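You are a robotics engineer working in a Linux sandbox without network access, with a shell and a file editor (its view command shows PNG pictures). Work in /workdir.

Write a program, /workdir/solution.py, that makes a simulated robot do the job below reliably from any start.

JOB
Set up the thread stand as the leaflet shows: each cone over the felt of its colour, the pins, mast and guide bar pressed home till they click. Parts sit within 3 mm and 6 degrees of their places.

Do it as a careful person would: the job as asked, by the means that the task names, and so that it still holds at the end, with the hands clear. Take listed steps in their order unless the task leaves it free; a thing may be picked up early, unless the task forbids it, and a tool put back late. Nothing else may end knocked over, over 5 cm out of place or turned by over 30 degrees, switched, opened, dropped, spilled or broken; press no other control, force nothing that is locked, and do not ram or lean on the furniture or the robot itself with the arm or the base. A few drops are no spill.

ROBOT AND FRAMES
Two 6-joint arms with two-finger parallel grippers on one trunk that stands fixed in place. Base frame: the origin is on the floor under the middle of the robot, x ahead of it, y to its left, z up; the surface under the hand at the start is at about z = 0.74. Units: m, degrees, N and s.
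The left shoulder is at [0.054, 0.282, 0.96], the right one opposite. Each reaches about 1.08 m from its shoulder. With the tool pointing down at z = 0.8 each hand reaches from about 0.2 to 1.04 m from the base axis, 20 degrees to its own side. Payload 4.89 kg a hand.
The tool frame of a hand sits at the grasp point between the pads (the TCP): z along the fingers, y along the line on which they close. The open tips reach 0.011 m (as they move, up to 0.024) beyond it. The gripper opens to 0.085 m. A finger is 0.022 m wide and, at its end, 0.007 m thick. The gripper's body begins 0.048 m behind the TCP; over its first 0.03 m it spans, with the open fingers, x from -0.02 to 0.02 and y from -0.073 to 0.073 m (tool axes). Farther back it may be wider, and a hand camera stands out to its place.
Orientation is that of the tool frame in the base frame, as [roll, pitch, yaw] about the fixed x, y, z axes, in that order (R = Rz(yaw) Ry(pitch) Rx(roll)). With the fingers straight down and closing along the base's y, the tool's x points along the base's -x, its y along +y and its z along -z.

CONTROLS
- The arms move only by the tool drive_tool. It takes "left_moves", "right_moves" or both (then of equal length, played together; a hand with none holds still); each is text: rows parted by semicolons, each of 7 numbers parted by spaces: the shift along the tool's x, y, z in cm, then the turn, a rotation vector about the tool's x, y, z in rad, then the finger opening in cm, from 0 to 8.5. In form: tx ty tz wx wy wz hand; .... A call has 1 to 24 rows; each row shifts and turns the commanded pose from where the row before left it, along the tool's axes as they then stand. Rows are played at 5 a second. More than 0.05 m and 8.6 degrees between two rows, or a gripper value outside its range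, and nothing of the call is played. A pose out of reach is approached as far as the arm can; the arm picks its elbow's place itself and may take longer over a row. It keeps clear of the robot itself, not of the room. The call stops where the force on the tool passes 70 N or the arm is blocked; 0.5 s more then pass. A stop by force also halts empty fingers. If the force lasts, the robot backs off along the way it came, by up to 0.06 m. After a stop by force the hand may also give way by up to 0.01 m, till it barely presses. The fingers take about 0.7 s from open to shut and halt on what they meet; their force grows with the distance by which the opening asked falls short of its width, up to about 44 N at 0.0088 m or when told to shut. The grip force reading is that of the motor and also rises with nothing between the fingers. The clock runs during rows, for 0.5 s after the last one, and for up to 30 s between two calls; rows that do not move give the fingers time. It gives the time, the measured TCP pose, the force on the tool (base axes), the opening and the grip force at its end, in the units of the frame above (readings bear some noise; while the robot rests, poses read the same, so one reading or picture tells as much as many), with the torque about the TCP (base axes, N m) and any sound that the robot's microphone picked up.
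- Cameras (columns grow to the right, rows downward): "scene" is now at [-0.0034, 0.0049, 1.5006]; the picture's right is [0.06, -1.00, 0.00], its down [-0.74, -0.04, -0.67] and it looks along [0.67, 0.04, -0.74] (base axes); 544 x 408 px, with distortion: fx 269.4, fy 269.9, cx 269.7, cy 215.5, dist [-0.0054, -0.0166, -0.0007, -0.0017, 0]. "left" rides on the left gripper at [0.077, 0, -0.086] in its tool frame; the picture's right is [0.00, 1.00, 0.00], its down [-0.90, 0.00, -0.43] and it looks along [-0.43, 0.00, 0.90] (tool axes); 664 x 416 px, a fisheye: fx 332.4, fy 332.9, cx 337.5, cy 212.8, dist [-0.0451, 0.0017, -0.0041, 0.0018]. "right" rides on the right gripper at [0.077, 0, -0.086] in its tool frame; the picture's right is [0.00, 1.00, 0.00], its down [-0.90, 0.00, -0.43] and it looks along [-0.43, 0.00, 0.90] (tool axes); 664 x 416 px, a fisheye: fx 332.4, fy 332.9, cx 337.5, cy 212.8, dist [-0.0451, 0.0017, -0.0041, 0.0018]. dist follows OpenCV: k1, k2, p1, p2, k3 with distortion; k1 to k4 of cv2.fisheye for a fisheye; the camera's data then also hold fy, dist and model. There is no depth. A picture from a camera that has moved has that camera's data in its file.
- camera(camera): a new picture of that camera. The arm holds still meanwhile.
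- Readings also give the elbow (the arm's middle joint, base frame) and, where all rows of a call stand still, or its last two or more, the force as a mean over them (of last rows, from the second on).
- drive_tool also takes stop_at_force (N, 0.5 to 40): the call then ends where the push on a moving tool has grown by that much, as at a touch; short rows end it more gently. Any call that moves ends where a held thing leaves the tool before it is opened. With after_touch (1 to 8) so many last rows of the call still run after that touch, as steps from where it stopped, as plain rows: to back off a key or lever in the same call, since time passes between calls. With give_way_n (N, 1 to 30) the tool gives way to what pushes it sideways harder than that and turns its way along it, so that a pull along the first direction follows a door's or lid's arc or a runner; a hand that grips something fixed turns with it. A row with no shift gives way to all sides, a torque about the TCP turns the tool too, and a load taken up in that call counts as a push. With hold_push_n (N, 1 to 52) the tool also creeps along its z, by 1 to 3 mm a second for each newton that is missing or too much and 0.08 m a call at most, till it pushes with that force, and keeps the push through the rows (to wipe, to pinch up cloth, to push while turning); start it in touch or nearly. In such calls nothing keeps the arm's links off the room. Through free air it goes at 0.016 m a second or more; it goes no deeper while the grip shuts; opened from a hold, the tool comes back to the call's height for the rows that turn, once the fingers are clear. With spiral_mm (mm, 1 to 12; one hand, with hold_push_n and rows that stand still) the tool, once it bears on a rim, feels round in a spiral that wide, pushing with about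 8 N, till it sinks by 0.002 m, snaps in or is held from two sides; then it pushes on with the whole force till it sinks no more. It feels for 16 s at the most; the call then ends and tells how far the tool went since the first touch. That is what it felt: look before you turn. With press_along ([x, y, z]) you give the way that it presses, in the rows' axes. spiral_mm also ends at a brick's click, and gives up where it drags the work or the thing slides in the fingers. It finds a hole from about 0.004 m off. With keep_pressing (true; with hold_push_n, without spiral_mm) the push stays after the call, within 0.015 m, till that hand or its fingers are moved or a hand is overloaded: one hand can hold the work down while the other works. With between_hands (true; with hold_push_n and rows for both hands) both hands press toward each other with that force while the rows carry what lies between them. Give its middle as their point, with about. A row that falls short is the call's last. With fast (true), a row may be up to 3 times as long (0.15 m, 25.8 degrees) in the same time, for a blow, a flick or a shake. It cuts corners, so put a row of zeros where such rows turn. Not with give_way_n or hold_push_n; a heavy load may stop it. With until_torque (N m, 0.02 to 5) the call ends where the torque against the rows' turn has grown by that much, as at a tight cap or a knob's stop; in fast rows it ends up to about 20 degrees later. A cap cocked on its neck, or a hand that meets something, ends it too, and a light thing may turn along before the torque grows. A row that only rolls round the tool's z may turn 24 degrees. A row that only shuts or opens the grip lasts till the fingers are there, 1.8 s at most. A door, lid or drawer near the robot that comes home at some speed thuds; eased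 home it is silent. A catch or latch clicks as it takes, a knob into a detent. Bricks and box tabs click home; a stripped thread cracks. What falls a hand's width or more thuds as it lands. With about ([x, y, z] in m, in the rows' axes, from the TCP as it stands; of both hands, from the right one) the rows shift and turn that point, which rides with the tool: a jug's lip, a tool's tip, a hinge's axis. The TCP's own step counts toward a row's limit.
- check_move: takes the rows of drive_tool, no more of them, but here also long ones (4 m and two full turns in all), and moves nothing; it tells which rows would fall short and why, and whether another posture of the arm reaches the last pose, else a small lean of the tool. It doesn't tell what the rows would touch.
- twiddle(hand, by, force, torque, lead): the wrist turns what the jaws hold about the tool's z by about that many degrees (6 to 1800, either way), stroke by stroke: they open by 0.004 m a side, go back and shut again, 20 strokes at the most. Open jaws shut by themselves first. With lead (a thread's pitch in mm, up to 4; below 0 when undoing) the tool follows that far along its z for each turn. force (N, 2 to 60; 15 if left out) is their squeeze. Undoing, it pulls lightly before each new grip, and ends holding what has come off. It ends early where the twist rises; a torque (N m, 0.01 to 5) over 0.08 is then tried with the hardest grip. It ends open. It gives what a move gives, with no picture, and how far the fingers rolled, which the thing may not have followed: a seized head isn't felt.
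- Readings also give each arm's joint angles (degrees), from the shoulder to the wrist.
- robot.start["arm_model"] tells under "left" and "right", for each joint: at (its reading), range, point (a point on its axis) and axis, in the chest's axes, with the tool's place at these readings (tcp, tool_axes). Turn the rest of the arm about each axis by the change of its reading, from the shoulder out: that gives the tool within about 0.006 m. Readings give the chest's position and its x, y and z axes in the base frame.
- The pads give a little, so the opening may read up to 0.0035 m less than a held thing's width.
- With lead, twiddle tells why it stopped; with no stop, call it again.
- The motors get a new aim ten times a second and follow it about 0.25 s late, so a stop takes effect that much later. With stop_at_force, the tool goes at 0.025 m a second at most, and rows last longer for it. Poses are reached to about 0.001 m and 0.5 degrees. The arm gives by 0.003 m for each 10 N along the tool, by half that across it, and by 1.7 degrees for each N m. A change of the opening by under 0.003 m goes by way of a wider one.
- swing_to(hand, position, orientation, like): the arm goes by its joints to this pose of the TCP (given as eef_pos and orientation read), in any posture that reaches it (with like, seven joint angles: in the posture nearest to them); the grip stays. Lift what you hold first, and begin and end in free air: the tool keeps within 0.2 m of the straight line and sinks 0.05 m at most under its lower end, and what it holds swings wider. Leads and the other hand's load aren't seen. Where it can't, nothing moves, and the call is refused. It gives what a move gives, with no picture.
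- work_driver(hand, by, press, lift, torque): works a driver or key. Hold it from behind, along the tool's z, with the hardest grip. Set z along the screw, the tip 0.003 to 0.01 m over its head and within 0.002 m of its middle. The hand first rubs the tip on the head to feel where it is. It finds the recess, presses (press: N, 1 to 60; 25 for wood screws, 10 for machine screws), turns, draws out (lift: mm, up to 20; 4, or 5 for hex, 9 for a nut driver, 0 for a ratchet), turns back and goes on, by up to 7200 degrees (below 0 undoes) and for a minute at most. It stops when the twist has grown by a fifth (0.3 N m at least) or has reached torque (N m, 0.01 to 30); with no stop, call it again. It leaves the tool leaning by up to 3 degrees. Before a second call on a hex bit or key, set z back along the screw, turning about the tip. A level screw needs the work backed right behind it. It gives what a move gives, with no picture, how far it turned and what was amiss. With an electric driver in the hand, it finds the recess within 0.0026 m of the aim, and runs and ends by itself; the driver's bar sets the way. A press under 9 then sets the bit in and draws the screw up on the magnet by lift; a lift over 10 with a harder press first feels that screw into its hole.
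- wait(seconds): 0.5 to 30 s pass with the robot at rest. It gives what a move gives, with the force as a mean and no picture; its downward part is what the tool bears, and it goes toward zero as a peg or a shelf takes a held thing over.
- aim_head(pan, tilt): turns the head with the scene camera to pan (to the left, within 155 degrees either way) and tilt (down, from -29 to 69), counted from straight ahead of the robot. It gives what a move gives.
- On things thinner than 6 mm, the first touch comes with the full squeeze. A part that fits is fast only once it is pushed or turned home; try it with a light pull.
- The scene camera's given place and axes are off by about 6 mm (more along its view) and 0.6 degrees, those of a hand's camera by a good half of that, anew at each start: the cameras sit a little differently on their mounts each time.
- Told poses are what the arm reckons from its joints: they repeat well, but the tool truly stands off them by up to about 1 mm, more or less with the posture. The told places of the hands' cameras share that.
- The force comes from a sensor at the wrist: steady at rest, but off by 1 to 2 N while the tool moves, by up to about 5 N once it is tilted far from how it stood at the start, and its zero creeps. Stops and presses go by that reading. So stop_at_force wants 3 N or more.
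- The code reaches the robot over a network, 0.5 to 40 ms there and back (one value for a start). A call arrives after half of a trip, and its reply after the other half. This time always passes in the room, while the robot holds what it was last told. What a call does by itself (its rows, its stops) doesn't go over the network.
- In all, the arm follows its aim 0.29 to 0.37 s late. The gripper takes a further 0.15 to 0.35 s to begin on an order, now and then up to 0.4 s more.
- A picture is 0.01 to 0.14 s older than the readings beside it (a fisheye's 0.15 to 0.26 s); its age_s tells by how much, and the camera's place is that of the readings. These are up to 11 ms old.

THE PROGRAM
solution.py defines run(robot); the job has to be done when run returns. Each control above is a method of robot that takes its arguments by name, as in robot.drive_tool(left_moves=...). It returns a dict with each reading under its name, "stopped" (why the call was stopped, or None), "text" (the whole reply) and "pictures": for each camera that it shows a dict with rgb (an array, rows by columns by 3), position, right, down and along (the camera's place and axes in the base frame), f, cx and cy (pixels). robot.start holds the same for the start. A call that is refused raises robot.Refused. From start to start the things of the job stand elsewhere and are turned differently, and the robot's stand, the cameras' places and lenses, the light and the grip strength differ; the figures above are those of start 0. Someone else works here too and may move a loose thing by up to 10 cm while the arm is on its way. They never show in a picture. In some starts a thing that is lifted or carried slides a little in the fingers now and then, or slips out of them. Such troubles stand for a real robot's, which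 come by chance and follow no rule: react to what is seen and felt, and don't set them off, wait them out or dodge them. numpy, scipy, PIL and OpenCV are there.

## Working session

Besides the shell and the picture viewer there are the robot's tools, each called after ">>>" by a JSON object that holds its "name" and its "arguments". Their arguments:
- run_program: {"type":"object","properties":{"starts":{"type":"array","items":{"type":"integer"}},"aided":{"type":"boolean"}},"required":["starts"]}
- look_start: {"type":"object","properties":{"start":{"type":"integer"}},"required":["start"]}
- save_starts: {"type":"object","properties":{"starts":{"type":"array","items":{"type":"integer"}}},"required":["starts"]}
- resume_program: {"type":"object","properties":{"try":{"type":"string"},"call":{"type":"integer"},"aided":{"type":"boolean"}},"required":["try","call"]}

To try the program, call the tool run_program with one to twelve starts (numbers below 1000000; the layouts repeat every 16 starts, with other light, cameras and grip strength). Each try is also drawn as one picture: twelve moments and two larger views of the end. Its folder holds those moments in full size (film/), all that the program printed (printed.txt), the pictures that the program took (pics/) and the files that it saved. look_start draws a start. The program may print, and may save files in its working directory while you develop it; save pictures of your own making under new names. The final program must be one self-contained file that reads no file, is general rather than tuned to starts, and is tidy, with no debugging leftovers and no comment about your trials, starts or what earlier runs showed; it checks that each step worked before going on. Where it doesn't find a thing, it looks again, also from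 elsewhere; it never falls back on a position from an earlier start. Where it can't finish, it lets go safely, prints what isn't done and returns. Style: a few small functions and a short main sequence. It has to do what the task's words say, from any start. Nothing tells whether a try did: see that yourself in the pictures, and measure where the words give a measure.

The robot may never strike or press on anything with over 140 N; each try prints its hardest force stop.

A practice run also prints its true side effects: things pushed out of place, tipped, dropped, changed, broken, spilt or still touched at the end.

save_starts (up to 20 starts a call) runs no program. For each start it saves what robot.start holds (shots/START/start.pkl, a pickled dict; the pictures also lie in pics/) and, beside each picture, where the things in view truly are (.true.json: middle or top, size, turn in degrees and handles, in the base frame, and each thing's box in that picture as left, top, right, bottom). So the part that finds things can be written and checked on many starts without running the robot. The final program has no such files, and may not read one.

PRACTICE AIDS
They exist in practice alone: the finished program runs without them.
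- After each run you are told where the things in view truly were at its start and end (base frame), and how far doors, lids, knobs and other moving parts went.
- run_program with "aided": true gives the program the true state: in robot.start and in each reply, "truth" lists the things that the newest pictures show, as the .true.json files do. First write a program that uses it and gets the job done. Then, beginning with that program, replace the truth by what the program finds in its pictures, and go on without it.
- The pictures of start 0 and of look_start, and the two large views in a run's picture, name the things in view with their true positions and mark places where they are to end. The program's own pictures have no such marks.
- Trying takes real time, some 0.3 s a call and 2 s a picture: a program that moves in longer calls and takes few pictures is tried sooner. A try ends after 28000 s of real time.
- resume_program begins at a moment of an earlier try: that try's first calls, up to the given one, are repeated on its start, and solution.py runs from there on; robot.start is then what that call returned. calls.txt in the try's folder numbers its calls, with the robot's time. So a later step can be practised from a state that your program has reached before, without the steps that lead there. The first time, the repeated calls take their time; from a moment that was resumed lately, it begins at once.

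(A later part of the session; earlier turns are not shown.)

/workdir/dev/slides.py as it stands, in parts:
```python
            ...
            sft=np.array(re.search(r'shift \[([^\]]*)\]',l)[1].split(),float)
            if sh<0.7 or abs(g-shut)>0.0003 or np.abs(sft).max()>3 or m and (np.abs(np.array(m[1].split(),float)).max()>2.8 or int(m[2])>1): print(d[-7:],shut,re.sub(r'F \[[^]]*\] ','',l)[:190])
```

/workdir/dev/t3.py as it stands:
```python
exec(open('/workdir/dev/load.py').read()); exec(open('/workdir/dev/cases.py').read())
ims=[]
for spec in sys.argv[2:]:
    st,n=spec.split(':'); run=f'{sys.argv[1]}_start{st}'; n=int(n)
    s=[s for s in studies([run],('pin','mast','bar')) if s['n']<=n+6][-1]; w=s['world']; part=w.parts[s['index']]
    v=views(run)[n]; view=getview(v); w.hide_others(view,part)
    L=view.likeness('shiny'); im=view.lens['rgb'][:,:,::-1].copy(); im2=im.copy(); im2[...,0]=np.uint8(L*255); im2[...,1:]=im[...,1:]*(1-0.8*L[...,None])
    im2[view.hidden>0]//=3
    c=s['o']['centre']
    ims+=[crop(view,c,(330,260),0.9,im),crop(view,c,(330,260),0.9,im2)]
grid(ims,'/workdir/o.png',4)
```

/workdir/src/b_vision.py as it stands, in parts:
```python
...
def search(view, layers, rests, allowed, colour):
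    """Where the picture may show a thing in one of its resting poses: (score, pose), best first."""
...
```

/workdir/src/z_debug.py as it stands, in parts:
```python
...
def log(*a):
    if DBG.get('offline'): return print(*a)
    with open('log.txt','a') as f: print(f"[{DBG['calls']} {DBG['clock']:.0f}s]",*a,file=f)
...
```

>>> {"name": "run_program", "arguments": {"starts": [28,29,30,31,32,33,34,35,36,37,38,39], "aided": true}}

```text
start 28: the program ran to its end; ended at 837 s after 453 calls; force stops 0; side effects: none; picture: runs/010_start28/film.png
truly, at the start (base frame, m): thread stand base middle [0.733, 0.09, 0.749], turned 180.0 degrees; black cone holder middle [1.025, 0.325, 0.757], turned -103.0 degrees; yellow thread cone middle [0.637, -0.342, 0.774], turned 179.0 degrees; blue spool cap middle [0.798, -0.25, 0.747], turned -126.0 degrees; black cone holder middle [0.641, 0.278, 0.757], turned 33.0 degrees; green thread cone middle [0.763, -0.363, 0.774], turned 64.0 degrees; blue spool cap middle [0.771, -0.189, 0.747], turned 24.0 degrees; black cone holder middle [0.931, 0.037, 0.757], turned 174.0 degrees; red thread cone middle [0.927, -0.048, 0.774], turned 37.0 degrees; blue spool cap middle [0.88, -0.214, 0.747], turned -174.0 degrees; spool pin middle [0.751, 0.199, 0.804], turned -90.0 degrees; spool pin middle [0.806, 0.198, 0.804], turned -90.0 degrees; spool pin middle [0.861, 0.198, 0.804], turned -90.0 degrees; flat mast middle [0.926, 0.198, 0.832], turned -90.0 degrees; orange guide bar middle [0.727, -0.064, 0.748], turned 165.0 degrees; wooden pin block middle [0.841, 0.198, 0.752], turned -90.0 degrees
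truly, at the end (base frame, m): thread stand base middle [0.733, 0.09, 0.749], turned 180.0 degrees; black cone holder middle [0.645, 0.105, 0.778], turned 160.0 degrees; yellow thread cone middle [0.822, 0.103, 0.798], turned -151.0 degrees; blue spool cap middle [0.733, 0.105, 0.839], turned -34.0 degrees; black cone holder middle [0.821, 0.104, 0.778], turned -64.0 degrees; green thread cone middle [0.732, 0.104, 0.798], turned 109.0 degrees; blue spool cap middle [0.822, 0.104, 0.839], turned -36.0 degrees; black cone holder middle [0.733, 0.105, 0.778], turned 145.0 degrees; red thread cone middle [0.645, 0.104, 0.798], turned 67.0 degrees; blue spool cap middle [0.646, 0.105, 0.839], turned -83.0 degrees; spool pin middle [0.733, 0.105, 0.799], turned 179.0 degrees; spool pin middle [0.645, 0.105, 0.798], turned -104.0 degrees; flat mast middle [0.761, 0.087, 0.764], turned 138.0 degrees; orange guide bar middle [0.727, -0.064, 0.748], turned 165.0 degrees
pin ok
mast FAILED

start 29: the program ran to its end; ended at 1126 s after 510 calls; force stops 0; side effects: none; picture: runs/010_start29/film.png
truly, at the start (base frame, m): thread stand base middle [0.635, 0.031, 0.749], turned -95.0 degrees; black cone holder middle [0.502, 0.365, 0.757], turned 81.0 degrees; yellow thread cone middle [0.569, -0.203, 0.774], turned 177.0 degrees; blue spool cap middle [0.655, -0.199, 0.747], turned 53.0 degrees; black cone holder middle [0.582, 0.317, 0.757], turned -43.0 degrees; green thread cone middle [0.485, -0.071, 0.774], turned 86.0 degrees; blue spool cap middle [0.796, -0.254, 0.747], turned -105.0 degrees; black cone holder middle [0.829, 0.185, 0.757], turned 78.0 degrees; red thread cone middle [0.482, 0.095, 0.774], turned 61.0 degrees;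 blue spool cap middle [0.842, -0.189, 0.747], turned 42.0 degrees; spool pin middle [0.539, 0.24, 0.804], turned -96.0 degrees; spool pin middle [0.594, 0.234, 0.804], turned -96.0 degrees; spool pin middle [0.648, 0.228, 0.804], turned -96.0 degrees; flat mast middle [0.713, 0.221, 0.832], turned -96.0 degrees; orange guide bar middle [0.754, -0.047, 0.748], turned 81.0 degrees; wooden pin block middle [0.628, 0.23, 0.752], turned -96.0 degrees
truly, at the end (base frame, m): thread stand base middle [0.635, 0.031, 0.749], turned -95.0 degrees; black cone holder middle [0.628, 0.119, 0.778], turned 65.0 degrees; yellow thread cone middle [0.627, 0.119, 0.798], turned -173.0 degrees; blue spool cap middle [0.628, 0.119, 0.839], turned 78.0 degrees; black cone holder middle [0.621, 0.031, 0.778], turned -118.0 degrees; green thread cone middle [0.62, 0.032, 0.798], turned 97.0 degrees; blue spool cap middle [0.614, -0.056, 0.839], turned -110.0 degrees; black cone holder middle [0.614, -0.056, 0.778], turned 65.0 degrees; red thread cone middle [0.614, -0.057, 0.798], turned 56.0 degrees; blue spool cap middle [0.621, 0.031, 0.839], turned 0.0 degrees; spool pin middle [0.628, 0.119, 0.798], turned -93.0 degrees; flat mast middle [0.672, 0.028, 0.827], turned 86.0 degrees; orange guide bar middle [0.672, 0.028, 0.904], turned 85.0 degrees; wooden pin block middle [0.628, 0.229, 0.752], turned -96.0 degrees
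pin ok
mast ok
bar ok

start 30: the program ran to its end; ended at 1000 s after 485 calls; force stops 0; side effects: none; picture: runs/010_start30/film.png
truly, at the start (base frame, m): thread stand base middle [0.754, -0.003, 0.749], turned -89.0 degrees; black cone holder middle [0.631, -0.002, 0.757], turned 149.0 degrees; yellow thread cone middle [0.596, -0.23, 0.774], turned 159.0 degrees; blue spool cap middle [0.759, -0.4, 0.747], turned -152.0 degrees; black cone holder middle [0.579, 0.349, 0.757], turned -102.0 degrees; green thread cone middle [0.893, -0.141, 0.774], turned -110.0 degrees; blue spool cap middle [0.909, -0.25, 0.747], turned -178.0 degrees; black cone holder middle [0.487, 0.228, 0.757], turned 99.0 degrees; red thread cone middle [0.748, -0.29, 0.774], turned 167.0 degrees; blue spool cap middle [0.625, -0.157, 0.747], turned -114.0 degrees; spool pin middle [0.684, 0.252, 0.804], turned -95.0 degrees; spool pin middle [0.739, 0.247, 0.804], turned -95.0 degrees; spool pin middle [0.794, 0.242, 0.804], turned -95.0 degrees; flat mast middle [0.859, 0.236, 0.832], turned -95.0 degrees; orange guide bar middle [0.873, 0.025, 0.748], turned 76.0 degrees; wooden pin block middle [0.774, 0.244, 0.752], turned -95.0 degrees
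truly, at the end (base frame, m): thread stand base middle [0.754, -0.003, 0.749], turned -89.0 degrees; black cone holder middle [0.631, -0.002, 0.757], turned 149.0 degrees; yellow thread cone middle [0.596, -0.23, 0.774], turned 159.0 degrees; blue spool cap middle [0.742, -0.091, 0.839], turned 71.0 degrees; black cone holder middle [0.742, -0.091, 0.778], turned -108.0 degrees; green thread cone middle [0.74, -0.003, 0.798], turned -77.0 degrees; blue spool cap middle [0.909, -0.25, 0.747], turned -178.0 degrees; black cone holder middle [0.74, -0.003, 0.778], turned 63.0 degrees; red thread cone middle [0.742, -0.092, 0.798], turned -151.0 degrees; blue spool cap middle [0.741, -0.004, 0.839], turned -154.0 degrees; spool pin middle [0.541, -0.378, 0.748], turned 73.0 degrees; spool pin middle [0.74, -0.003, 0.799], turned -87.0 degrees; spool pin middle [0.742, -0.091, 0.799], turned -88.0 degrees; flat mast middle [0.782, -0.38, 0.746], turned -60.0 degrees; orange guide bar middle [0.873, 0.025, 0.748], turned 76.0 degrees
pin FAILED
green cone ok
red cone ok
cap ok
mast FAILED

start 31: the program ran to its end; ended at 925 s after 491 calls; force stops 0; side effects: none; picture: runs/010_start31/film.png
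truly, at the start (base frame, m): thread stand base middle [0.491, 0.145, 0.749], turned -23.0 degrees; black cone holder middle [0.846, 0.183, 0.757], turned -117.0 degrees; yellow thread cone middle [0.811, 0.038, 0.774], turned -128.0 degrees; blue spool cap middle [0.823, -0.15, 0.747], turned -36.0 degrees; black cone holder middle [0.826, 0.319, 0.757], turned 39.0 degrees; green thread cone middle [0.622, -0.321, 0.774], turned -172.0 degrees; blue spool cap middle [0.61, -0.002, 0.747], turned -156.0 degrees; black cone holder middle [0.768, 0.498, 0.757], turned 26.0 degrees; red thread cone middle [0.679, -0.128, 0.774], turned 108.0 degrees; blue spool cap middle [0.562, -0.145, 0.747], turned -135.0 degrees; spool pin middle [0.556, 0.326, 0.804], turned -89.0 degrees; spool pin middle [0.611, 0.327, 0.804], turned -89.0 degrees; spool pin middle [0.666, 0.328, 0.804], turned -89.0 degrees; flat mast middle [0.731, 0.33, 0.832], turned -89.0 degrees; orange guide bar middle [0.711, 0.103, 0.748], turned -75.0 degrees; wooden pin block middle [0.646, 0.328, 0.752], turned -89.0 degrees
truly, at the end (base frame, m): thread stand base middle [0.491, 0.145, 0.749], turned -23.0 degrees; black cone holder middle [0.566, 0.098, 0.778], turned -48.0 degrees; yellow thread cone middle [0.404, 0.168, 0.798], turned -119.0 degrees; blue spool cap middle [0.567, 0.098, 0.839], turned -11.0 degrees; black cone holder middle [0.404, 0.167, 0.778], turned 85.0 degrees; green thread cone middle [0.485, 0.133, 0.798], turned -146.0 degrees; blue spool cap middle [0.404, 0.167, 0.839], turned -164.0 degrees; black cone holder middle [0.485, 0.133, 0.778], turned 86.0 degrees; red thread cone middle [0.566, 0.098, 0.798], turned 116.0 degrees; blue spool cap middle [0.485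, 0.132, 0.839], turned 3.0 degrees; spool pin middle [0.404, 0.167, 0.798], turned 173.0 degrees; spool pin middle [0.485, 0.132, 0.798], turned -23.0 degrees; spool pin middle [0.566, 0.098, 0.799], turned -22.0 degrees; flat mast middle [0.662, -0.1, 0.746], turned 60.0 degrees; orange guide bar middle [0.711, 0.103, 0.748], turned -75.0 degrees; wooden pin block middle [0.646, 0.326, 0.752], turned -88.0 degrees
pin ok
cap ok
cap ok
mast FAILED

start 32: the program ran to its end; ended at 1160 s after 525 calls; force stops 0; side effects: none; picture: runs/010_start32/film.png
truly, at the start (base frame, m): thread stand base middle [0.695, 0.058, 0.749], turned -89.0 degrees; black cone holder middle [0.826, 0.428, 0.757], turned -139.0 degrees; yellow thread cone middle [0.86, -0.289, 0.774], turned -164.0 degrees; blue spool cap middle [0.69, -0.341, 0.747], turned 16.0 degrees; black cone holder middle [0.565, 0.278, 0.757], turned -143.0 degrees; green thread cone middle [0.454, -0.112, 0.774], turned 33.0 degrees; blue spool cap middle [0.794, -0.134, 0.747], turned 12.0 degrees; black cone holder middle [0.599, 0.426, 0.757], turned -102.0 degrees; red thread cone middle [0.538, 0.09, 0.774], turned 180.0 degrees; blue spool cap middle [0.789, -0.317, 0.747], turned -66.0 degrees; spool pin middle [0.666, 0.308, 0.804], turned -104.0 degrees; spool pin middle [0.719, 0.294, 0.804], turned -104.0 degrees; spool pin middle [0.772, 0.281, 0.804], turned -104.0 degrees; flat mast middle [0.835, 0.264, 0.832], turned -104.0 degrees; orange guide bar middle [0.833, 0.015, 0.748], turned -119.0 degrees; wooden pin block middle [0.753, 0.286, 0.752], turned -104.0 degrees
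truly, at the end (base frame, m): thread stand base middle [0.695, 0.058, 0.749], turned -89.0 degrees; black cone holder middle [0.682, -0.03, 0.778], turned -162.0 degrees; yellow thread cone middle [0.679, 0.145, 0.798], turned -123.0 degrees; blue spool cap middle [0.681, 0.057, 0.839], turned 22.0 degrees; black cone holder middle [0.681, 0.058, 0.778], turned -151.0 degrees; green thread cone middle [0.681, 0.057, 0.798], turned 68.0 degrees; blue spool cap middle [0.68, 0.146, 0.839], turned -3.0 degrees; black cone holder middle [0.679, 0.146, 0.778], turned -113.0 degrees; red thread cone middle [0.682, -0.03, 0.798], turned 150.0 degrees; blue spool cap middle [0.682, -0.03, 0.839], turned -68.0 degrees; spool pin middle [0.68, 0.146, 0.798], turned -59.0 degrees; spool pin middle [0.681, 0.058, 0.799], turned -106.0 degrees; spool pin middle [0.682, -0.03, 0.799], turned -90.0 degrees; flat mast middle [0.715, 0.108, 0.762], turned -83.0 degrees; orange guide bar middle [0.833, 0.015, 0.748], turned -119.0 degrees
pin ok
yellow cone ok
cap ok
mast FAILED

start 33: the program ran to its end; ended at 752 s after 405 calls; force stops 0; side effects: none; picture: runs/010_start33/film.png
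truly, at the start (base frame, m): thread stand base middle [0.648, 0.089, 0.749], turned 24.0 degrees; black cone holder middle [0.551, 0.247, 0.757], turned 124.0 degrees; yellow thread cone middle [0.946, -0.047, 0.774], turned 36.0 degrees; blue spool cap middle [1.044, -0.192, 0.747], turned -74.0 degrees; black cone holder middle [0.672, 0.457, 0.757], turned -12.0 degrees; green thread cone middle [0.688, -0.274, 0.774], turned 101.0 degrees; blue spool cap middle [0.866, 0.015, 0.747], turned 45.0 degrees; black cone holder middle [0.844, 0.432, 0.757], turned -120.0 degrees; red thread cone middle [0.643, -0.129, 0.774], turned 33.0 degrees; blue spool cap middle [0.865, -0.179, 0.747], turned 152.0 degrees; spool pin middle [0.735, 0.314, 0.804], turned -82.0 degrees; spool pin middle [0.79, 0.321, 0.804], turned -82.0 degrees; spool pin middle [0.844, 0.329, 0.804], turned -82.0 degrees; flat mast middle [0.909, 0.338, 0.832], turned -82.0 degrees; orange guide bar middle [0.929, 0.116, 0.748], turned -147.0 degrees; wooden pin block middle [0.825, 0.326, 0.752], turned -82.0 degrees
truly, at the end (base frame, m): thread stand base middle [0.648, 0.089, 0.749], turned 24.0 degrees; black cone holder middle [0.574, 0.04, 0.778], turned 51.0 degrees; yellow thread cone middle [0.573, 0.039, 0.798], turned 105.0 degrees; blue spool cap middle [0.734, 0.113, 0.839], turned 24.0 degrees; black cone holder middle [0.654, 0.077, 0.778], turned -88.0 degrees; green thread cone middle [0.655, 0.076, 0.798], turned 169.0 degrees; blue spool cap middle [0.574, 0.04, 0.839], turned 24.0 degrees; black cone holder middle [0.734, 0.113, 0.778], turned 162.0 degrees; red thread cone middle [0.733, 0.113, 0.798], turned 43.0 degrees; blue spool cap middle [0.654, 0.076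, 0.839], turned -89.0 degrees; spool pin middle [0.573, 0.04, 0.799], turned -157.0 degrees; spool pin middle [0.654, 0.077, 0.798], turned -157.0 degrees; flat mast middle [0.632, 0.124, 0.827], turned 24.0 degrees; orange guide bar middle [0.632, 0.124, 0.904], turned -155.0 degrees
pin ok
mast ok
bar ok

start 34: the program ran to its end; ended at 954 s after 502 calls; force stops 0; side effects: none; picture: runs/010_start34/film.png
truly, at the start (base frame, m): thread stand base middle [0.59, 0.031, 0.749], turned -3.0 degrees; black cone holder middle [0.737, 0.312, 0.757], turned 69.0 degrees; yellow thread cone middle [0.884, -0.138, 0.774], turned -88.0 degrees; blue spool cap middle [0.798, -0.097, 0.747], turned 36.0 degrees; black cone holder middle [0.52, 0.321, 0.757], turned 82.0 degrees; green thread cone middle [0.602, -0.136, 0.774], turned -177.0 degrees; blue spool cap middle [0.779, -0.317, 0.747], turned 100.0 degrees; black cone holder middle [0.841, 0.43, 0.757], turned 151.0 degrees; red thread cone middle [0.801, 0.066, 0.774], turned -128.0 degrees; blue spool cap middle [0.663, -0.142, 0.747], turned -176.0 degrees; spool pin middle [0.56, 0.168, 0.804], turned -86.0 degrees; spool pin middle [0.615, 0.172, 0.804], turned -86.0 degrees; spool pin middle [0.67, 0.175, 0.804], turned -86.0 degrees; flat mast middle [0.734, 0.179, 0.832], turned -86.0 degrees; orange guide bar middle [0.948, 0.169, 0.748], turned -105.0 degrees; wooden pin block middle [0.65, 0.174, 0.752], turned -86.0 degrees
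truly, at the end (base frame, m): thread stand base middle [0.59, 0.031, 0.749], turned -3.0 degrees; black cone holder middle [0.589, 0.017, 0.778], turned -28.0 degrees; yellow thread cone middle [0.5, 0.02, 0.798], turned -46.0 degrees; blue spool cap middle [0.501, 0.021, 0.839], turned 110.0 degrees; black cone holder middle [0.501, 0.021, 0.778], turned -14.0 degrees; green thread cone middle [0.588, 0.017, 0.798], turned -149.0 degrees; blue spool cap middle [0.589, 0.016, 0.839], turned -172.0 degrees; black cone holder middle [0.677, 0.013, 0.778], turned 45.0 degrees; red thread cone middle [0.678, 0.014, 0.798], turned -114.0 degrees; blue spool cap middle [0.677, 0.013, 0.839], turned -92.0 degrees; spool pin middle [0.501, 0.021, 0.799], turned -167.0 degrees; spool pin middle [0.589, 0.017, 0.799], turned -34.0 degrees; spool pin middle [0.677, 0.013, 0.798], turned -1.0 degrees; flat mast middle [0.59, 0.059, 0.806], turned 176.0 degrees; orange guide bar middle [0.948, 0.169, 0.748], turned -105.0 degrees
pin ok
mast FAILED

start 35: the program ran to its end; ended at 750 s after 388 calls; force stops 0; side effects: none; picture: runs/010_start35/film.png
truly, at the start (base frame, m): thread stand base middle [0.732, 0.013, 0.749], turned -86.0 degrees; black cone holder middle [0.764, 0.45, 0.757], turned -150.0 degrees; yellow thread cone middle [0.757, -0.189, 0.774], turned 177.0 degrees; blue spool cap middle [0.86, -0.305, 0.747], turned -172.0 degrees; black cone holder middle [0.457, 0.263, 0.757], turned 31.0 degrees; green thread cone middle [0.474, -0.107, 0.774], turned 22.0 degrees; blue spool cap middle [0.657, -0.274, 0.747], turned -95.0 degrees; black cone holder middle [0.556, 0.205, 0.757], turned -107.0 degrees; red thread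 cone middle [0.613, 0.115, 0.774], turned 81.0 degrees; blue spool cap middle [0.898, 0.024, 0.747], turned 169.0 degrees; spool pin middle [0.677, 0.323, 0.804], turned -111.0 degrees; spool pin middle [0.728, 0.304, 0.804], turned -111.0 degrees; spool pin middle [0.78, 0.284, 0.804], turned -111.0 degrees; flat mast middle [0.84, 0.262, 0.832], turned -111.0 degrees; orange guide bar middle [0.611, -0.074, 0.748], turned 82.0 degrees; wooden pin block middle [0.761, 0.291, 0.752], turned -111.0 degrees
truly, at the end (base frame, m): thread stand base middle [0.732, 0.013, 0.749], turned -86.0 degrees; black cone holder middle [0.764, 0.45, 0.757], turned -150.0 degrees; yellow thread cone middle [0.757, -0.189, 0.774], turned 177.0 degrees; blue spool cap middle [0.86, -0.305, 0.747], turned -172.0 degrees; black cone holder middle [0.718, 0.012, 0.778], turned -18.0 degrees; green thread cone middle [0.718, 0.013, 0.798], turned 42.0 degrees; blue spool cap middle [0.718, 0.011, 0.839], turned -91.0 degrees; red thread cone middle [0.724, -0.076, 0.798], turned 56.0 degrees; blue spool cap middle [0.725, -0.077, 0.839], turned -171.0 degrees; spool pin middle [0.622, -0.38, 0.748], turned 73.0 degrees; spool pin middle [0.725, -0.076, 0.799], turned -87.0 degrees; flat mast middle [0.539, 0.379, 0.746], turned -150.0 degrees; orange guide bar middle [0.611, -0.074, 0.748], turned 82.0 degrees
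pin FAILED
mast FAILED

start 36: the program ran to its end; ended at 828 s after 427 calls; force stops 0; side effects: none; picture: runs/010_start36/film.png
truly, at the start (base frame, m): thread stand base middle [0.665, -0.085, 0.749], turned 162.0 degrees; black cone holder middle [0.73, 0.073, 0.757], turned -66.0 degrees; yellow thread cone middle [0.813, 0.143, 0.774], turned 164.0 degrees; blue spool cap middle [0.93, -0.224, 0.747], turned 152.0 degrees; black cone holder middle [0.781, 0.353, 0.757], turned -166.0 degrees; green thread cone middle [0.883, -0.102, 0.774], turned -59.0 degrees; blue spool cap middle [0.845, -0.317, 0.747], turned 73.0 degrees; black cone holder middle [0.969, 0.175, 0.757], turned 175.0 degrees; red thread cone middle [0.716, -0.338, 0.774], turned -99.0 degrees; blue spool cap middle [0.693, -0.224, 0.747], turned 135.0 degrees; spool pin middle [0.687, 0.254, 0.804], turned -101.0 degrees; spool pin middle [0.741, 0.244, 0.804], turned -101.0 degrees; spool pin middle [0.795, 0.233, 0.804], turned -101.0 degrees; flat mast middle [0.859, 0.221, 0.832], turned -101.0 degrees; orange guide bar middle [0.885, 0.066, 0.748], turned -87.0 degrees
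truly, at the end (base frame, m): thread stand base middle [0.665, -0.085, 0.749], turned 162.0 degrees; black cone holder middle [0.669, -0.072, 0.778], turned -22.0 degrees; yellow thread cone middle [0.752, -0.098, 0.798], turned 56.0 degrees; blue spool cap middle [0.585, -0.045, 0.839], turned -129.0 degrees; green thread cone middle [0.669, -0.073, 0.798], turned -42.0 degrees; blue spool cap middle [0.669, -0.072, 0.839], turned 145.0 degrees; black cone holder middle [0.585, -0.045, 0.778], turned 51.0 degrees; red thread cone middle [0.584, -0.045, 0.798], turned -67.0 degrees; blue spool cap middle [0.753, -0.099, 0.839], turned -148.0 degrees; spool pin middle [0.753, -0.099, 0.798], turned -93.0 degrees; spool pin middle [0.669, -0.072, 0.798], turned 164.0 degrees; spool pin middle [0.585, -0.045, 0.798], turned 163.0 degrees; flat mast middle [0.703, -0.3, 0.746], turned -90.0 degrees; orange guide bar middle [0.885, 0.066, 0.748], turned -87.0 degrees
pin ok
pin ok
green cone ok
cap ok
mast FAILED

start 37: the program ran to its end; ended at 990 s after 518 calls; force stops 0; side effects: none; picture: runs/010_start37/film.png
truly, at the start (base frame, m): thread stand base middle [0.46, 0.03, 0.749], turned 84.0 degrees; black cone holder middle [0.448, 0.221, 0.757], turned 96.0 degrees; yellow thread cone middle [0.636, -0.047, 0.774], turned 76.0 degrees; blue spool cap middle [0.664, 0.108, 0.747], turned -122.0 degrees; black cone holder middle [0.743, 0.119, 0.757], turned -98.0 degrees; green thread cone middle [0.769, -0.239, 0.774], turned -22.0 degrees; blue spool cap middle [0.833, -0.068, 0.747], turned 1.0 degrees; black cone holder middle [0.563, 0.348, 0.757], turned -22.0 degrees; red thread cone middle [0.452, -0.234, 0.774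], turned 113.0 degrees; blue spool cap middle [0.81, -0.164, 0.747], turned 177.0 degrees; spool pin middle [0.584, 0.215, 0.804], turned -95.0 degrees; spool pin middle [0.638, 0.21, 0.804], turned -95.0 degrees; spool pin middle [0.693, 0.206, 0.804], turned -95.0 degrees; flat mast middle [0.758, 0.2, 0.832], turned -95.0 degrees; orange guide bar middle [0.717, 0.321, 0.748], turned 158.0 degrees; wooden pin block middle [0.673, 0.207, 0.752], turned -95.0 degrees
truly, at the end (base frame, m): thread stand base middle [0.46, 0.031, 0.749], turned 84.0 degrees; black cone holder middle [0.474, 0.029, 0.778], turned 24.0 degrees; yellow thread cone middle [0.465, -0.059, 0.798], turned 68.0 degrees; blue spool cap middle [0.465, -0.059, 0.839], turned -68.0 degrees; green thread cone middle [0.474, 0.029, 0.798], turned -45.0 degrees; blue spool cap middle [0.474, 0.029, 0.839], turned -22.0 degrees; black cone holder middle [0.465, -0.059, 0.778], turned -31.0 degrees; red thread cone middle [0.482, 0.117, 0.798], turned 137.0 degrees; blue spool cap middle [0.483, 0.117, 0.839], turned 152.0 degrees; spool pin middle [0.474, 0.029, 0.798], turned -97.0 degrees; spool pin middle [0.483, 0.117, 0.799], turned -13.0 degrees; flat mast middle [0.422, 0.034, 0.827], turned -96.0 degrees; orange guide bar middle [0.422, 0.034, 0.904], turned 83.0 degrees
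pin ok
pin ok
green cone ok
cap ok
mast ok
bar ok

start 38: the program ran to its end; ended at 895 s after 420 calls; force stops 0; side effects: none; picture: runs/010_start38/film.png
truly, at the start (base frame, m): thread stand base middle [0.68, 0.128, 0.749], turned -87.0 degrees; black cone holder middle [0.526, 0.143, 0.757], turned -36.0 degrees; yellow thread cone middle [0.949, -0.167, 0.774], turned 126.0 degrees; blue spool cap middle [0.875, -0.043, 0.747], turned -176.0 degrees; black cone holder middle [0.419, 0.266, 0.757], turned 62.0 degrees; green thread cone middle [0.792, -0.122, 0.774], turned -105.0 degrees; blue spool cap middle [0.639, -0.068, 0.747], turned -29.0 degrees; black cone holder middle [0.567, 0.34, 0.757], turned 84.0 degrees; red thread cone middle [0.478, -0.001, 0.774], turned 62.0 degrees; blue spool cap middle [0.671, -0.165, 0.747], turned -104.0 degrees; spool pin middle [0.655, 0.321, 0.804], turned -80.0 degrees; spool pin middle [0.709, 0.33, 0.804], turned -80.0 degrees; spool pin middle [0.763, 0.339, 0.804], turned -80.0 degrees; flat mast middle [0.827, 0.35, 0.832], turned -80.0 degrees; orange guide bar middle [0.813, 0.073, 0.748], turned 80.0 degrees; wooden pin block middle [0.743, 0.336, 0.752], turned -80.0 degrees
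truly, at the end (base frame, m): thread stand base middle [0.68, 0.127, 0.749], turned -87.0 degrees; black cone holder middle [0.526, 0.143, 0.757], turned -36.0 degrees; yellow thread cone middle [0.662, 0.214, 0.798], turned 161.0 degrees; blue spool cap middle [0.875, -0.043, 0.747], turned -176.0 degrees; black cone holder middle [0.661, 0.215, 0.778], turned 73.0 degrees; green thread cone middle [0.665, 0.126, 0.798], turned -71.0 degrees; blue spool cap middle [0.661, 0.214, 0.839], turned 20.0 degrees; black cone holder middle [0.666, 0.126, 0.778], turned 84.0 degrees; red thread cone middle [0.478, -0.001, 0.774], turned 62.0 degrees; blue spool cap middle [0.666, 0.127, 0.839], turned -70.0 degrees; spool pin middle [0.688, 0.289, 0.748], turned -83.0 degrees; flat mast middle [0.718, 0.13, 0.827], turned 93.0 degrees; orange guide bar middle [0.718, 0.13, 0.904], turned 93.0 degrees
pin FAILED
mast ok
bar ok

start 39: the program ran to its end; ended at 866 s after 445 calls; force stops 0; side effects: none; picture: runs/010_start39/film.png
truly, at the start (base frame, m): thread stand base middle [0.565, 0.025, 0.749], turned 151.0 degrees; black cone holder middle [0.854, 0.368, 0.757], turned -113.0 degrees; yellow thread cone middle [0.684, -0.31, 0.774], turned 47.0 degrees; blue spool cap middle [0.722, -0.217, 0.747], turned 0.0 degrees; black cone holder middle [0.747, 0.3, 0.757], turned -170.0 degrees; green thread cone middle [0.787, -0.113, 0.774], turned 91.0 degrees; blue spool cap middle [0.911, -0.143, 0.747], turned -108.0 degrees; black cone holder middle [1.044, 0.221, 0.757], turned 154.0 degrees; red thread cone middle [0.602, -0.189, 0.774], turned 149.0 degrees; blue spool cap middle [0.884, -0.063, 0.747], turned 140.0 degrees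; spool pin middle [0.643, 0.21, 0.804], turned -88.0 degrees; spool pin middle [0.698, 0.212, 0.804], turned -88.0 degrees; spool pin middle [0.753, 0.214, 0.804], turned -88.0 degrees; flat mast middle [0.818, 0.216, 0.832], turned -88.0 degrees; orange guide bar middle [0.797, 0.057, 0.748], turned 86.0 degrees; wooden pin block middle [0.733, 0.213, 0.752], turned -88.0 degrees
truly, at the end (base frame, m): thread stand base middle [0.565, 0.025, 0.749], turned 151.0 degrees; yellow thread cone middle [0.649, -0.004, 0.798], turned 78.0 degrees; blue spool cap middle [0.649, -0.005, 0.839], turned 62.0 degrees; black cone holder middle [0.649, -0.005, 0.778], turned -109.0 degrees; green thread cone middle [0.572, 0.036, 0.798], turned 85.0 degrees; blue spool cap middle [0.572, 0.037, 0.839], turned -50.0 degrees; black cone holder middle [0.494, 0.08, 0.778], turned -96.0 degrees; red thread cone middle [0.493, 0.08, 0.798], turned 150.0 degrees; blue spool cap middle [0.494, 0.08, 0.839], turned -175.0 degrees; spool pin middle [0.572, 0.037, 0.799], turned -13.0 degrees; spool pin middle [0.494, 0.08, 0.799], turned -29.0 degrees; flat mast middle [0.547, -0.008, 0.827], turned 151.0 degrees; orange guide bar middle [0.547, -0.008, 0.904], turned 151.0 degrees
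pin ok
holder ok
holder ok
mast ok
bar ok
```

```bash
cd /workdir; cat > dev/lg.py <<'EOF'
import sys,re,glob
# lg.py run starts kinds [maxlines] : compact log of the dropped steps
run,starts,kinds=sys.argv[1:4]; mx=int(sys.argv[4]) if len(sys.argv)>4 else 25
for s in starts.split(','):
    on=False; pokes=[]
    for l in open(f'/workdir/runs/{run}_start{s}/log.txt'):
        if '=====' in l: on=bool(re.search(kinds,l)); n=0; began=False; on and print('##',s,l.strip())
        if 'DROP' in l: began=True; continue
        if on and began and not re.search('guess|travel|spotted|carrier|measured|collar|slipped|drive',l):
            if 'lowered' in l: pokes.append(re.search(r'off \[(.*?)\]',l)[1].split()[2]); continue
            if pokes and n<=mx: print('   pokes',len(pokes),*pokes[:6],'..',*pokes[6:][-3:])
            pokes=[]; n+=1
            l=re.sub(r' \d+s\]',']',l.strip()); l=re.sub(r'(snap|thud){2,}','',l); l=re.sub(r' +',' ',l); l=re.sub(r'(\.\d\d\d)\d',r'\1',l)
            l=re.sub(r' F \[[^]]*\]','',l); l=re.sub(r' shift .*(?= prior)','',l)
            l=re.sub(r'\] -?[\d.]+ err','] err',l); l=re.sub(r' yaw \S+ tilt',' T',l)
            if n<=mx or 'RESULT' in l: print(l[:130])
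        if 'RESULT' in l: on=False
EOF
python3 dev/lg.py 010 30,35,38 pin 17
```

```text
## 30 [34 74s] ===== pin 0
[53] study tilt 71 pin 0.99 [0.712 0.181 0.746] err [0. 0.2 3. ] T 75
[53] turnover pin: left cost 4.5 tilt 71->95 leans 0 24 rolls 54 122 [0.541 0.077 0.767]
[58] shut pin gap 0.008
[73] study tilt 95 pin 1.19 [0.623 0.125 0.750] err [-1.6 -0.4 -1.7] T 94
[73] plan pin: right cost 2.1 lean 64 roll 5
[78] shut pin gap 0.007
[83] in hand 0.00 pin gap 0.007 prior err [-0.4 -0.2 -1.8] tilt 1 vs 0.3
[89] in hand 0.00 pin gap 0.007 prior err [-0.5 -1.3 -2.2] tilt 1 vs 0.3
[95] in hand 0.00 pin gap 0.007 prior err [-0.3 -1.4 -2.2] tilt 0 vs 0.3
[101] in hand 0.00 pin gap 0.007 prior err [-0.8 -0.9 -1.8] tilt 0 vs 0.2
[107] in hand 0.00 pin gap 0.007 prior err [-0.7 -0.6 -1.5] tilt 1 vs 0.4
[113] in hand 0.00 pin gap 0.007 prior err [-0. -0.6 -1.8] tilt 0 vs 0.2
[119] in hand 0.00 pin gap 0.007 prior err [-0.2 -0.8 -1.7] tilt 0 vs 0.1
[125] in hand 0.00 pin gap 0.007 prior err [-0.1 -0.8 -1.6] tilt 0 vs 0.2
[128] RESULT pin 0 dropped False 10 196s
## 35 [34 82s] ===== pin 0
[53] study tilt 98 pin 1.09 [0.676 0.271 0.757] err [ 0.8 -0.3 2.5] T 95
[53] plan pin: right cost 4.7 lean 74 roll -35
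[59] shut pin gap 0.008
[65] in hand 1.00 pin gap 0.008 prior err [-2.5 -0.6 -1. ] tilt 0 vs 0.3
[71] in hand 0.48 pin gap 0.008 prior err [-0.3 -0.4 -0.2] tilt 0 vs 0.1
[77] in hand 0.00 pin gap 0.008 prior err [-0.2 -0.8 -0.7] tilt 0 vs 0.1
[83] in hand 0.81 pin gap 0.008 prior err [-0.4 0.2 -0.6] tilt 0 vs 0.3
[89] in hand 1.00 pin gap 0.008 prior err [-0.7 0.3 -0.5] tilt 1 vs 0.1
[95] in hand 0.00 pin gap 0.008 prior err [ 0.7 0.1 -0.3] tilt 0 vs 0.3
[101] in hand 0.00 pin gap 0.008 prior err [ 0.5 0.2 -0.6] tilt 0 vs 0.1
[107] in hand 0.00 pin gap 0.008 prior err [ 0.6 -0.3 -0.3] tilt 1 vs 0.2
[113] in hand 0.44 pin gap 0.008 prior err [-0.1 0.3 -0.7] tilt 1 vs 0.2
[116] RESULT pin 0 dropped False 10 156s
## 38 [76 173s] ===== pin 2
[95] study tilt 108 pin 0.38 [0.719 0.255 0.791] err [ 67.1 -7.8 -23.8] T 0
[107] study tilt 95 pin 1.09 [0.740 0.296 0.751] err [ 1.1 0.8 -1.2] T 95
[107] TROUBLE no hand can get at the pin
[117] study tilt 98 pin 0.56 [0.741 0.297 0.751] err [ 1.8 0.5 -3.6] T 95
[134] study tilt 103 pin 0.48 [0.735 0.027 0.791] err [ 69.6 -48.5 -19.5] T 1
[137] TROUBLE no hand can get at the pin
[146] study tilt 99 pin 0.45 [0.741 0.297 0.751] err [ 2. 0.1 -4. ] T 95
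[169] study tilt 110 pin 0.46 [0.728 0.106 0.798] err [ 69.2 -68.6 -18.6] T 1
[179] TROUBLE the pin is nowhere to be seen
[179] RESULT pin 2 dropped False 4 232s
```

```bash
cd /workdir && python3 dev/lg.py 010 28,30,31,32,34,35,36 mast 13
```

```text
## 28 [405 725s] ===== mast 12
[425] study tilt 3 mast 0.19 [0.769 0.067 0.747] err [ 4.7 -19. 63.5] T 91
[451] TROUBLE the mast is nowhere to be seen
[451] RESULT mast 12 dropped False 2 103s
## 30 [341 632s] ===== mast 12
[363] study tilt 88 mast 0.52 [ 0.798 -0.116 0.772] err [-3.2 26.9 7.1] T 91
[375] study tilt 90 mast 0.92 [0.781 0.016 0.768] err [-2.9 -1. 1.3] T 91
[385] study tilt 5 mast 0.34 [0.814 0.017 0.747 ] err [21.4 74.4 59.3] T 91
[385] turnover mast: right cost 7.0 tilt 90->91 leans 40 41 rolls 83 136 [ 0.730 -0.408 0.769]
[390] shut mast gap 0.006
[405] study tilt 91 mast 1.04 [ 0.848 -0.340 0.749] err [-1.4 -2.3 -1.7] T 91
[405] plan mast: right cost 3.0 lean 61 roll -45
[409] shut mast gap 0.006
[421] study tilt 87 mast 0.18 [ 0.729 -0.391 0.747] err [110.4 60.7 5.4] T 91
[433] study tilt 90 mast 1.05 [ 0.589 -0.408 0.745] err [-1.9 -1.7 0.2] T 91
[433] plan mast: right cost 2.1 lean 61 roll 153
[438] shut mast gap 0.014 thud
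[444] in hand 0.26 mast gap 0.014 prior err [ 0.3 -1.1 -1.4] tilt 0 vs 0.2 thud
[477] RESULT mast 12 dropped False 10 346s
## 31 [378 664s] ===== mast 12
[398] study tilt 84 mast 0.39 [0.733 0.302 0.752] err [36.2 18.5 15.6] T 91
[415] study tilt 91 mast 0.86 [0.699 0.280 0.747] err [ 1.1 -2.2 -0.1] T 91
[425] study tilt 91 mast 0.91 [0.700 0.279 0.745] err [ 1.6 -3.2 -1.2] T 91
[425] plan mast: left cost 1.4 lean 91 roll -45
[429] shut mast gap 0.014
[434] in hand 0.43 mast gap 0.014 prior err [ 1.4 -0.6 -0.3] tilt 0 vs 0.4
[440] in hand 0.38 mast gap 0.014 prior err [ 2.2 -0.1 -0.1] tilt 0 vs 0.4
[446] in hand 0.34 mast gap 0.014 prior err [ 1.7 -0. -0. ] tilt 0 vs 0.2
[452] in hand 0.34 mast gap 0.014 prior err [ 1.6 -0.2 -0.2] tilt 0 vs 0.0
[458] in hand 0.29 mast gap 0.014 prior err [ 1.9 -0.2 -0.9] tilt 0 vs 0.1
[464] in hand 0.35 mast gap 0.014 prior err [ 1.9 -0. -0.6] tilt 0 vs 0.3
[470] in hand 0.36 mast gap 0.014 prior err [ 2.6 -0.5 -0.7] tilt 0 vs 0.2
[476] in hand 0.28 mast gap 0.014 prior err [ 2.6 -0.4 -0.8] tilt 0 vs 0.2
[485] RESULT mast 12 dropped False 10 243s
## 32 [368 699s] ===== mast 12
[388] study tilt 90 mast 0.54 [0.756 0.138 0.750] err [ 41.1 -50.4 -12.6] T 89
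[400] study tilt 90 mast 0.28 [0.757 0.119 0.747] err [ 41.8 -68.8 -14.2] T 89
[410] study tilt 91 mast 0.38 [ 0.755 -0.018 0.749] err [ 41. -46.3 -13.9] T 89
[430] study tilt 91 mast 0.39 [0.754 0.188 0.751] err [ 39.4 0.2 -12.1] T 89
[430] TROUBLE no hand can get at the mast
[440] study tilt 91 mast 0.56 [0.756 0.138 0.752] err [ 40.9 -49.7 -11.7] T 89
[452] study tilt 89 mast 0.17 [0.793 0.120 0.758] err [ 1.2 -9.9 -1.9] T 89
[462] study tilt 90 mast 0.31 [0.757 0.119 0.747] err [ 41.9 -68.7 -14.9] T 89
[470] TROUBLE no hand can get at the mast
[479] study tilt 90 mast 0.41 [0.756 0.141 0.748] err [ 40.9 -47.5 -13.1] T 89
[491] study tilt 91 mast 0.47 [0.757 0.143 0.749] err [ 41.8 -45.5 -13.2] T 89
[511] study tilt 93 mast 0.40 [0.746 0.139 0.759] err [102.6 -5.9 -7.5] T 89
[523] TROUBLE the mast is nowhere to be seen
[523] RESULT mast 12 dropped False 4 459s
## 34 [309 539s] ===== mast 12
[329] study tilt 90 mast 0.68 [0.628 0.126 0.763] err [ 1.9 -0.4 0.7] T 89
[341] study tilt 88 mast 0.84 [0.628 0.127 0.760] err [2. 0.5 0.7] T 89
[341] turnover mast: right cost 9.0 tilt 88->91 leans 10 8 rolls -64 2 [ 0.623 -0.26 0.769]
[346] shut mast gap 0.014
[361] study tilt 90 mast 1.16 [ 0.660 -0.260 0.745] err [-0.2 -0.8 -0.9] T 91
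[361] plan mast: left cost 1.1 lean 61 roll -48
[367] shut mast gap 0.014
[373] in hand 0.98 mast gap 0.014 prior err [-0.3 0.4 0.6] tilt 0 vs 0.1
   pokes 31 11.4 11. 11.4 11.3 11.4 11.3 .. 13.5 13. 2.3
[436] pressed mast [-1.8 -0.2 22. ] [ 0.6 -0.2 -4.3]
[437] pressed mast [-3. -1.6 20.4] [ 0.9 -0.6 -24.6]
[441] seated mast 0.13 [0.594 0.069 0.746] err [ 4.6 10.3 21. ] T 37
[441] plan mast: right cost 0.9 lean 0 roll -56
[458] study tilt 4 mast 0.25 [0.582 0.042 0.754] err [ -2.7 -17.1 28.8] T 37
[500] RESULT mast 12 dropped False 5 408s
## 35 [271 488s] ===== mast 12
[290] study tilt 91 mast 0.39 [ 0.798 -0.043 0.749] err [-54.8 -5.1 1.9] T 91
[302] study tilt 91 mast 1.06 [0.794 0.102 0.748] err [0.7 0.7 1.3] T 91
[302] turnover mast: left cost 1.3 tilt 91->91 leans 0 0 rolls 31 141 [0.523 0.210 0.768]
[306] shut mast gap 0.014
[321] study tilt 91 mast 0.84 [0.608 0.261 0.747] err [-1.3 0.6 -0.1] T 91
[324] plan mast: left cost 2.0 lean 61 roll 130
[329] shut mast gap 0.014
[335] in hand 0.26 mast gap 0.014 prior err [-1. -0.9 -0.6] tilt 1 vs 0.2
[341] in hand 0.27 mast gap 0.014 prior err [-1.1 -0.8 -0.5] tilt 0 vs 0.3
[347] in hand 0.26 mast gap 0.014 prior err [-1.5 -0.6 -1. ] tilt 0 vs 0.3
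[353] in hand 0.37 mast gap 0.014 prior err [-1.4 -0.8 -1.4] tilt 0 vs 0.2
[359] in hand 0.24 mast gap 0.014 prior err [-0.6 -0.6 -2. ] tilt 0 vs 0.3
[365] in hand 0.24 mast gap 0.014 prior err [-0.4 -0.8 -2.1] tilt 0 vs 0.2
[380] RESULT mast 12 dropped False 10 241s
## 36 [309 545s] ===== mast 12
[329] study tilt 90 mast 0.65 [0.664 0.07 0.746] err [16.8 -0.9 0.6] T 91
[341] study tilt 91 mast 1.11 [0.809 0.055 0.746] err [ 1.2 0. -1.2] T 91
[341] plan mast: right cost 1.2 lean 61 roll 35
[347] shut mast gap 0.014
[353] in hand 0.35 mast gap 0.014 prior err [0.2 2. 0.2] tilt 0 vs 0.3
[361] in hand 0.30 mast gap 0.014 prior err [ 0.8 1.8 -0.2] tilt 0 vs 0.2
[369] in hand 0.36 mast gap 0.014 prior err [ 0.6 1.5 -0.7] tilt 0 vs 0.3
[377] in hand 0.37 mast gap 0.014 prior err [1. 1.8 0.3] tilt 0 vs 0.4
[385] in hand 0.37 mast gap 0.014 prior err [ 0.8 2.1 -0.5] tilt 0 vs 0.3
[393] in hand 0.31 mast gap 0.014 prior err [ 1.1 1.7 -0.5] tilt 0 vs 0.1
[401] in hand 0.33 mast gap 0.014 prior err [ 0.6 1.9 -0.3] tilt 0 vs 0.0
[409] in hand 0.34 mast gap 0.014 prior err [1.1 1.8 0.2] tilt 0 vs 0.1
[417] in hand 0.23 mast gap 0.014 prior err [ 2.9 1.1 -1.1] tilt 0 vs 0.7
[421] RESULT mast 12 dropped False 10 267s
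```

```bash
cd /workdir && grep -E "^\[(36[0-9]|37[0-9]|43[0-9]) " runs/010_start34/log.txt | grep -v -E "guess|travel" | sed -E 's/ +/ /g' | cut -c1-170 | head -24; python3 dev/t3.py 010 28:422 28:428 32:385 32:391 38:104 38:114
```

```text
[361 669s] study tilt 90 mast 1.16 [ 0.6603 -0.2602 0.7455] -89.6 err [-0.2 -0.8 -0.9] yaw 0.4 tilt 91
[361 669s] collar [6.6 7.5 6.5]
[361 669s] collar [4.2 3.3 3.3]
[361 669s] plan mast: left cost 1.1 lean 61 roll -48
[367 698s] shut mast gap 0.014 F [-0.5 0.8 3.8] 
[373 711s] in hand 0.98 mast gap 0.014 F [-0.1 2.3 -1.1] shift [ 0.3 -0.7 -0. ] rot [-0. -0.1 -0.2] err(tool) [ 0. -0.5 0.7] prior err [-0.3 0.4 0.6] tilt 0 vs 0.1 
[373 711s] carrier base 0.73 [0.5901 0.0316 0.7401] -2.3 err [0.1 0.6 0.3] yaw 0.7 tilt 0
[375 714s] lowered mast gap 0.014 F [0.2 1.8 0.3] off [-4.6 0.5 11.4] 
[377 716s] lowered mast gap 0.014 F [-0.2 1.8 -1.5] off [ 0.3 -0.2 11. ] 
[379 718s] lowered mast gap 0.014 F [-0.3 1.9 0.2] off [ 0.1 1.4 11.4] 
[431 776s] lowered mast gap 0.014 F [ 0.2 1.3 -0.4] off [ 2. -3.5 13.5] 
[433 778s] lowered mast gap 0.014 F [-0.4 1.8 0.2] off [-2.3 -1.8 13. ] 
[435 781s] lowered mast gap 0.014 F [0. 1.7 0.9] off [0.8 5. 2.3] 
[436 783s] pressed mast [-1.8 -0.2 22. ] [ 0.6 -0.2 -4.3] 
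[437 786s] pressed mast [-3. -1.6 20.4] [ 0.9 -0.6 -24.6] 
```

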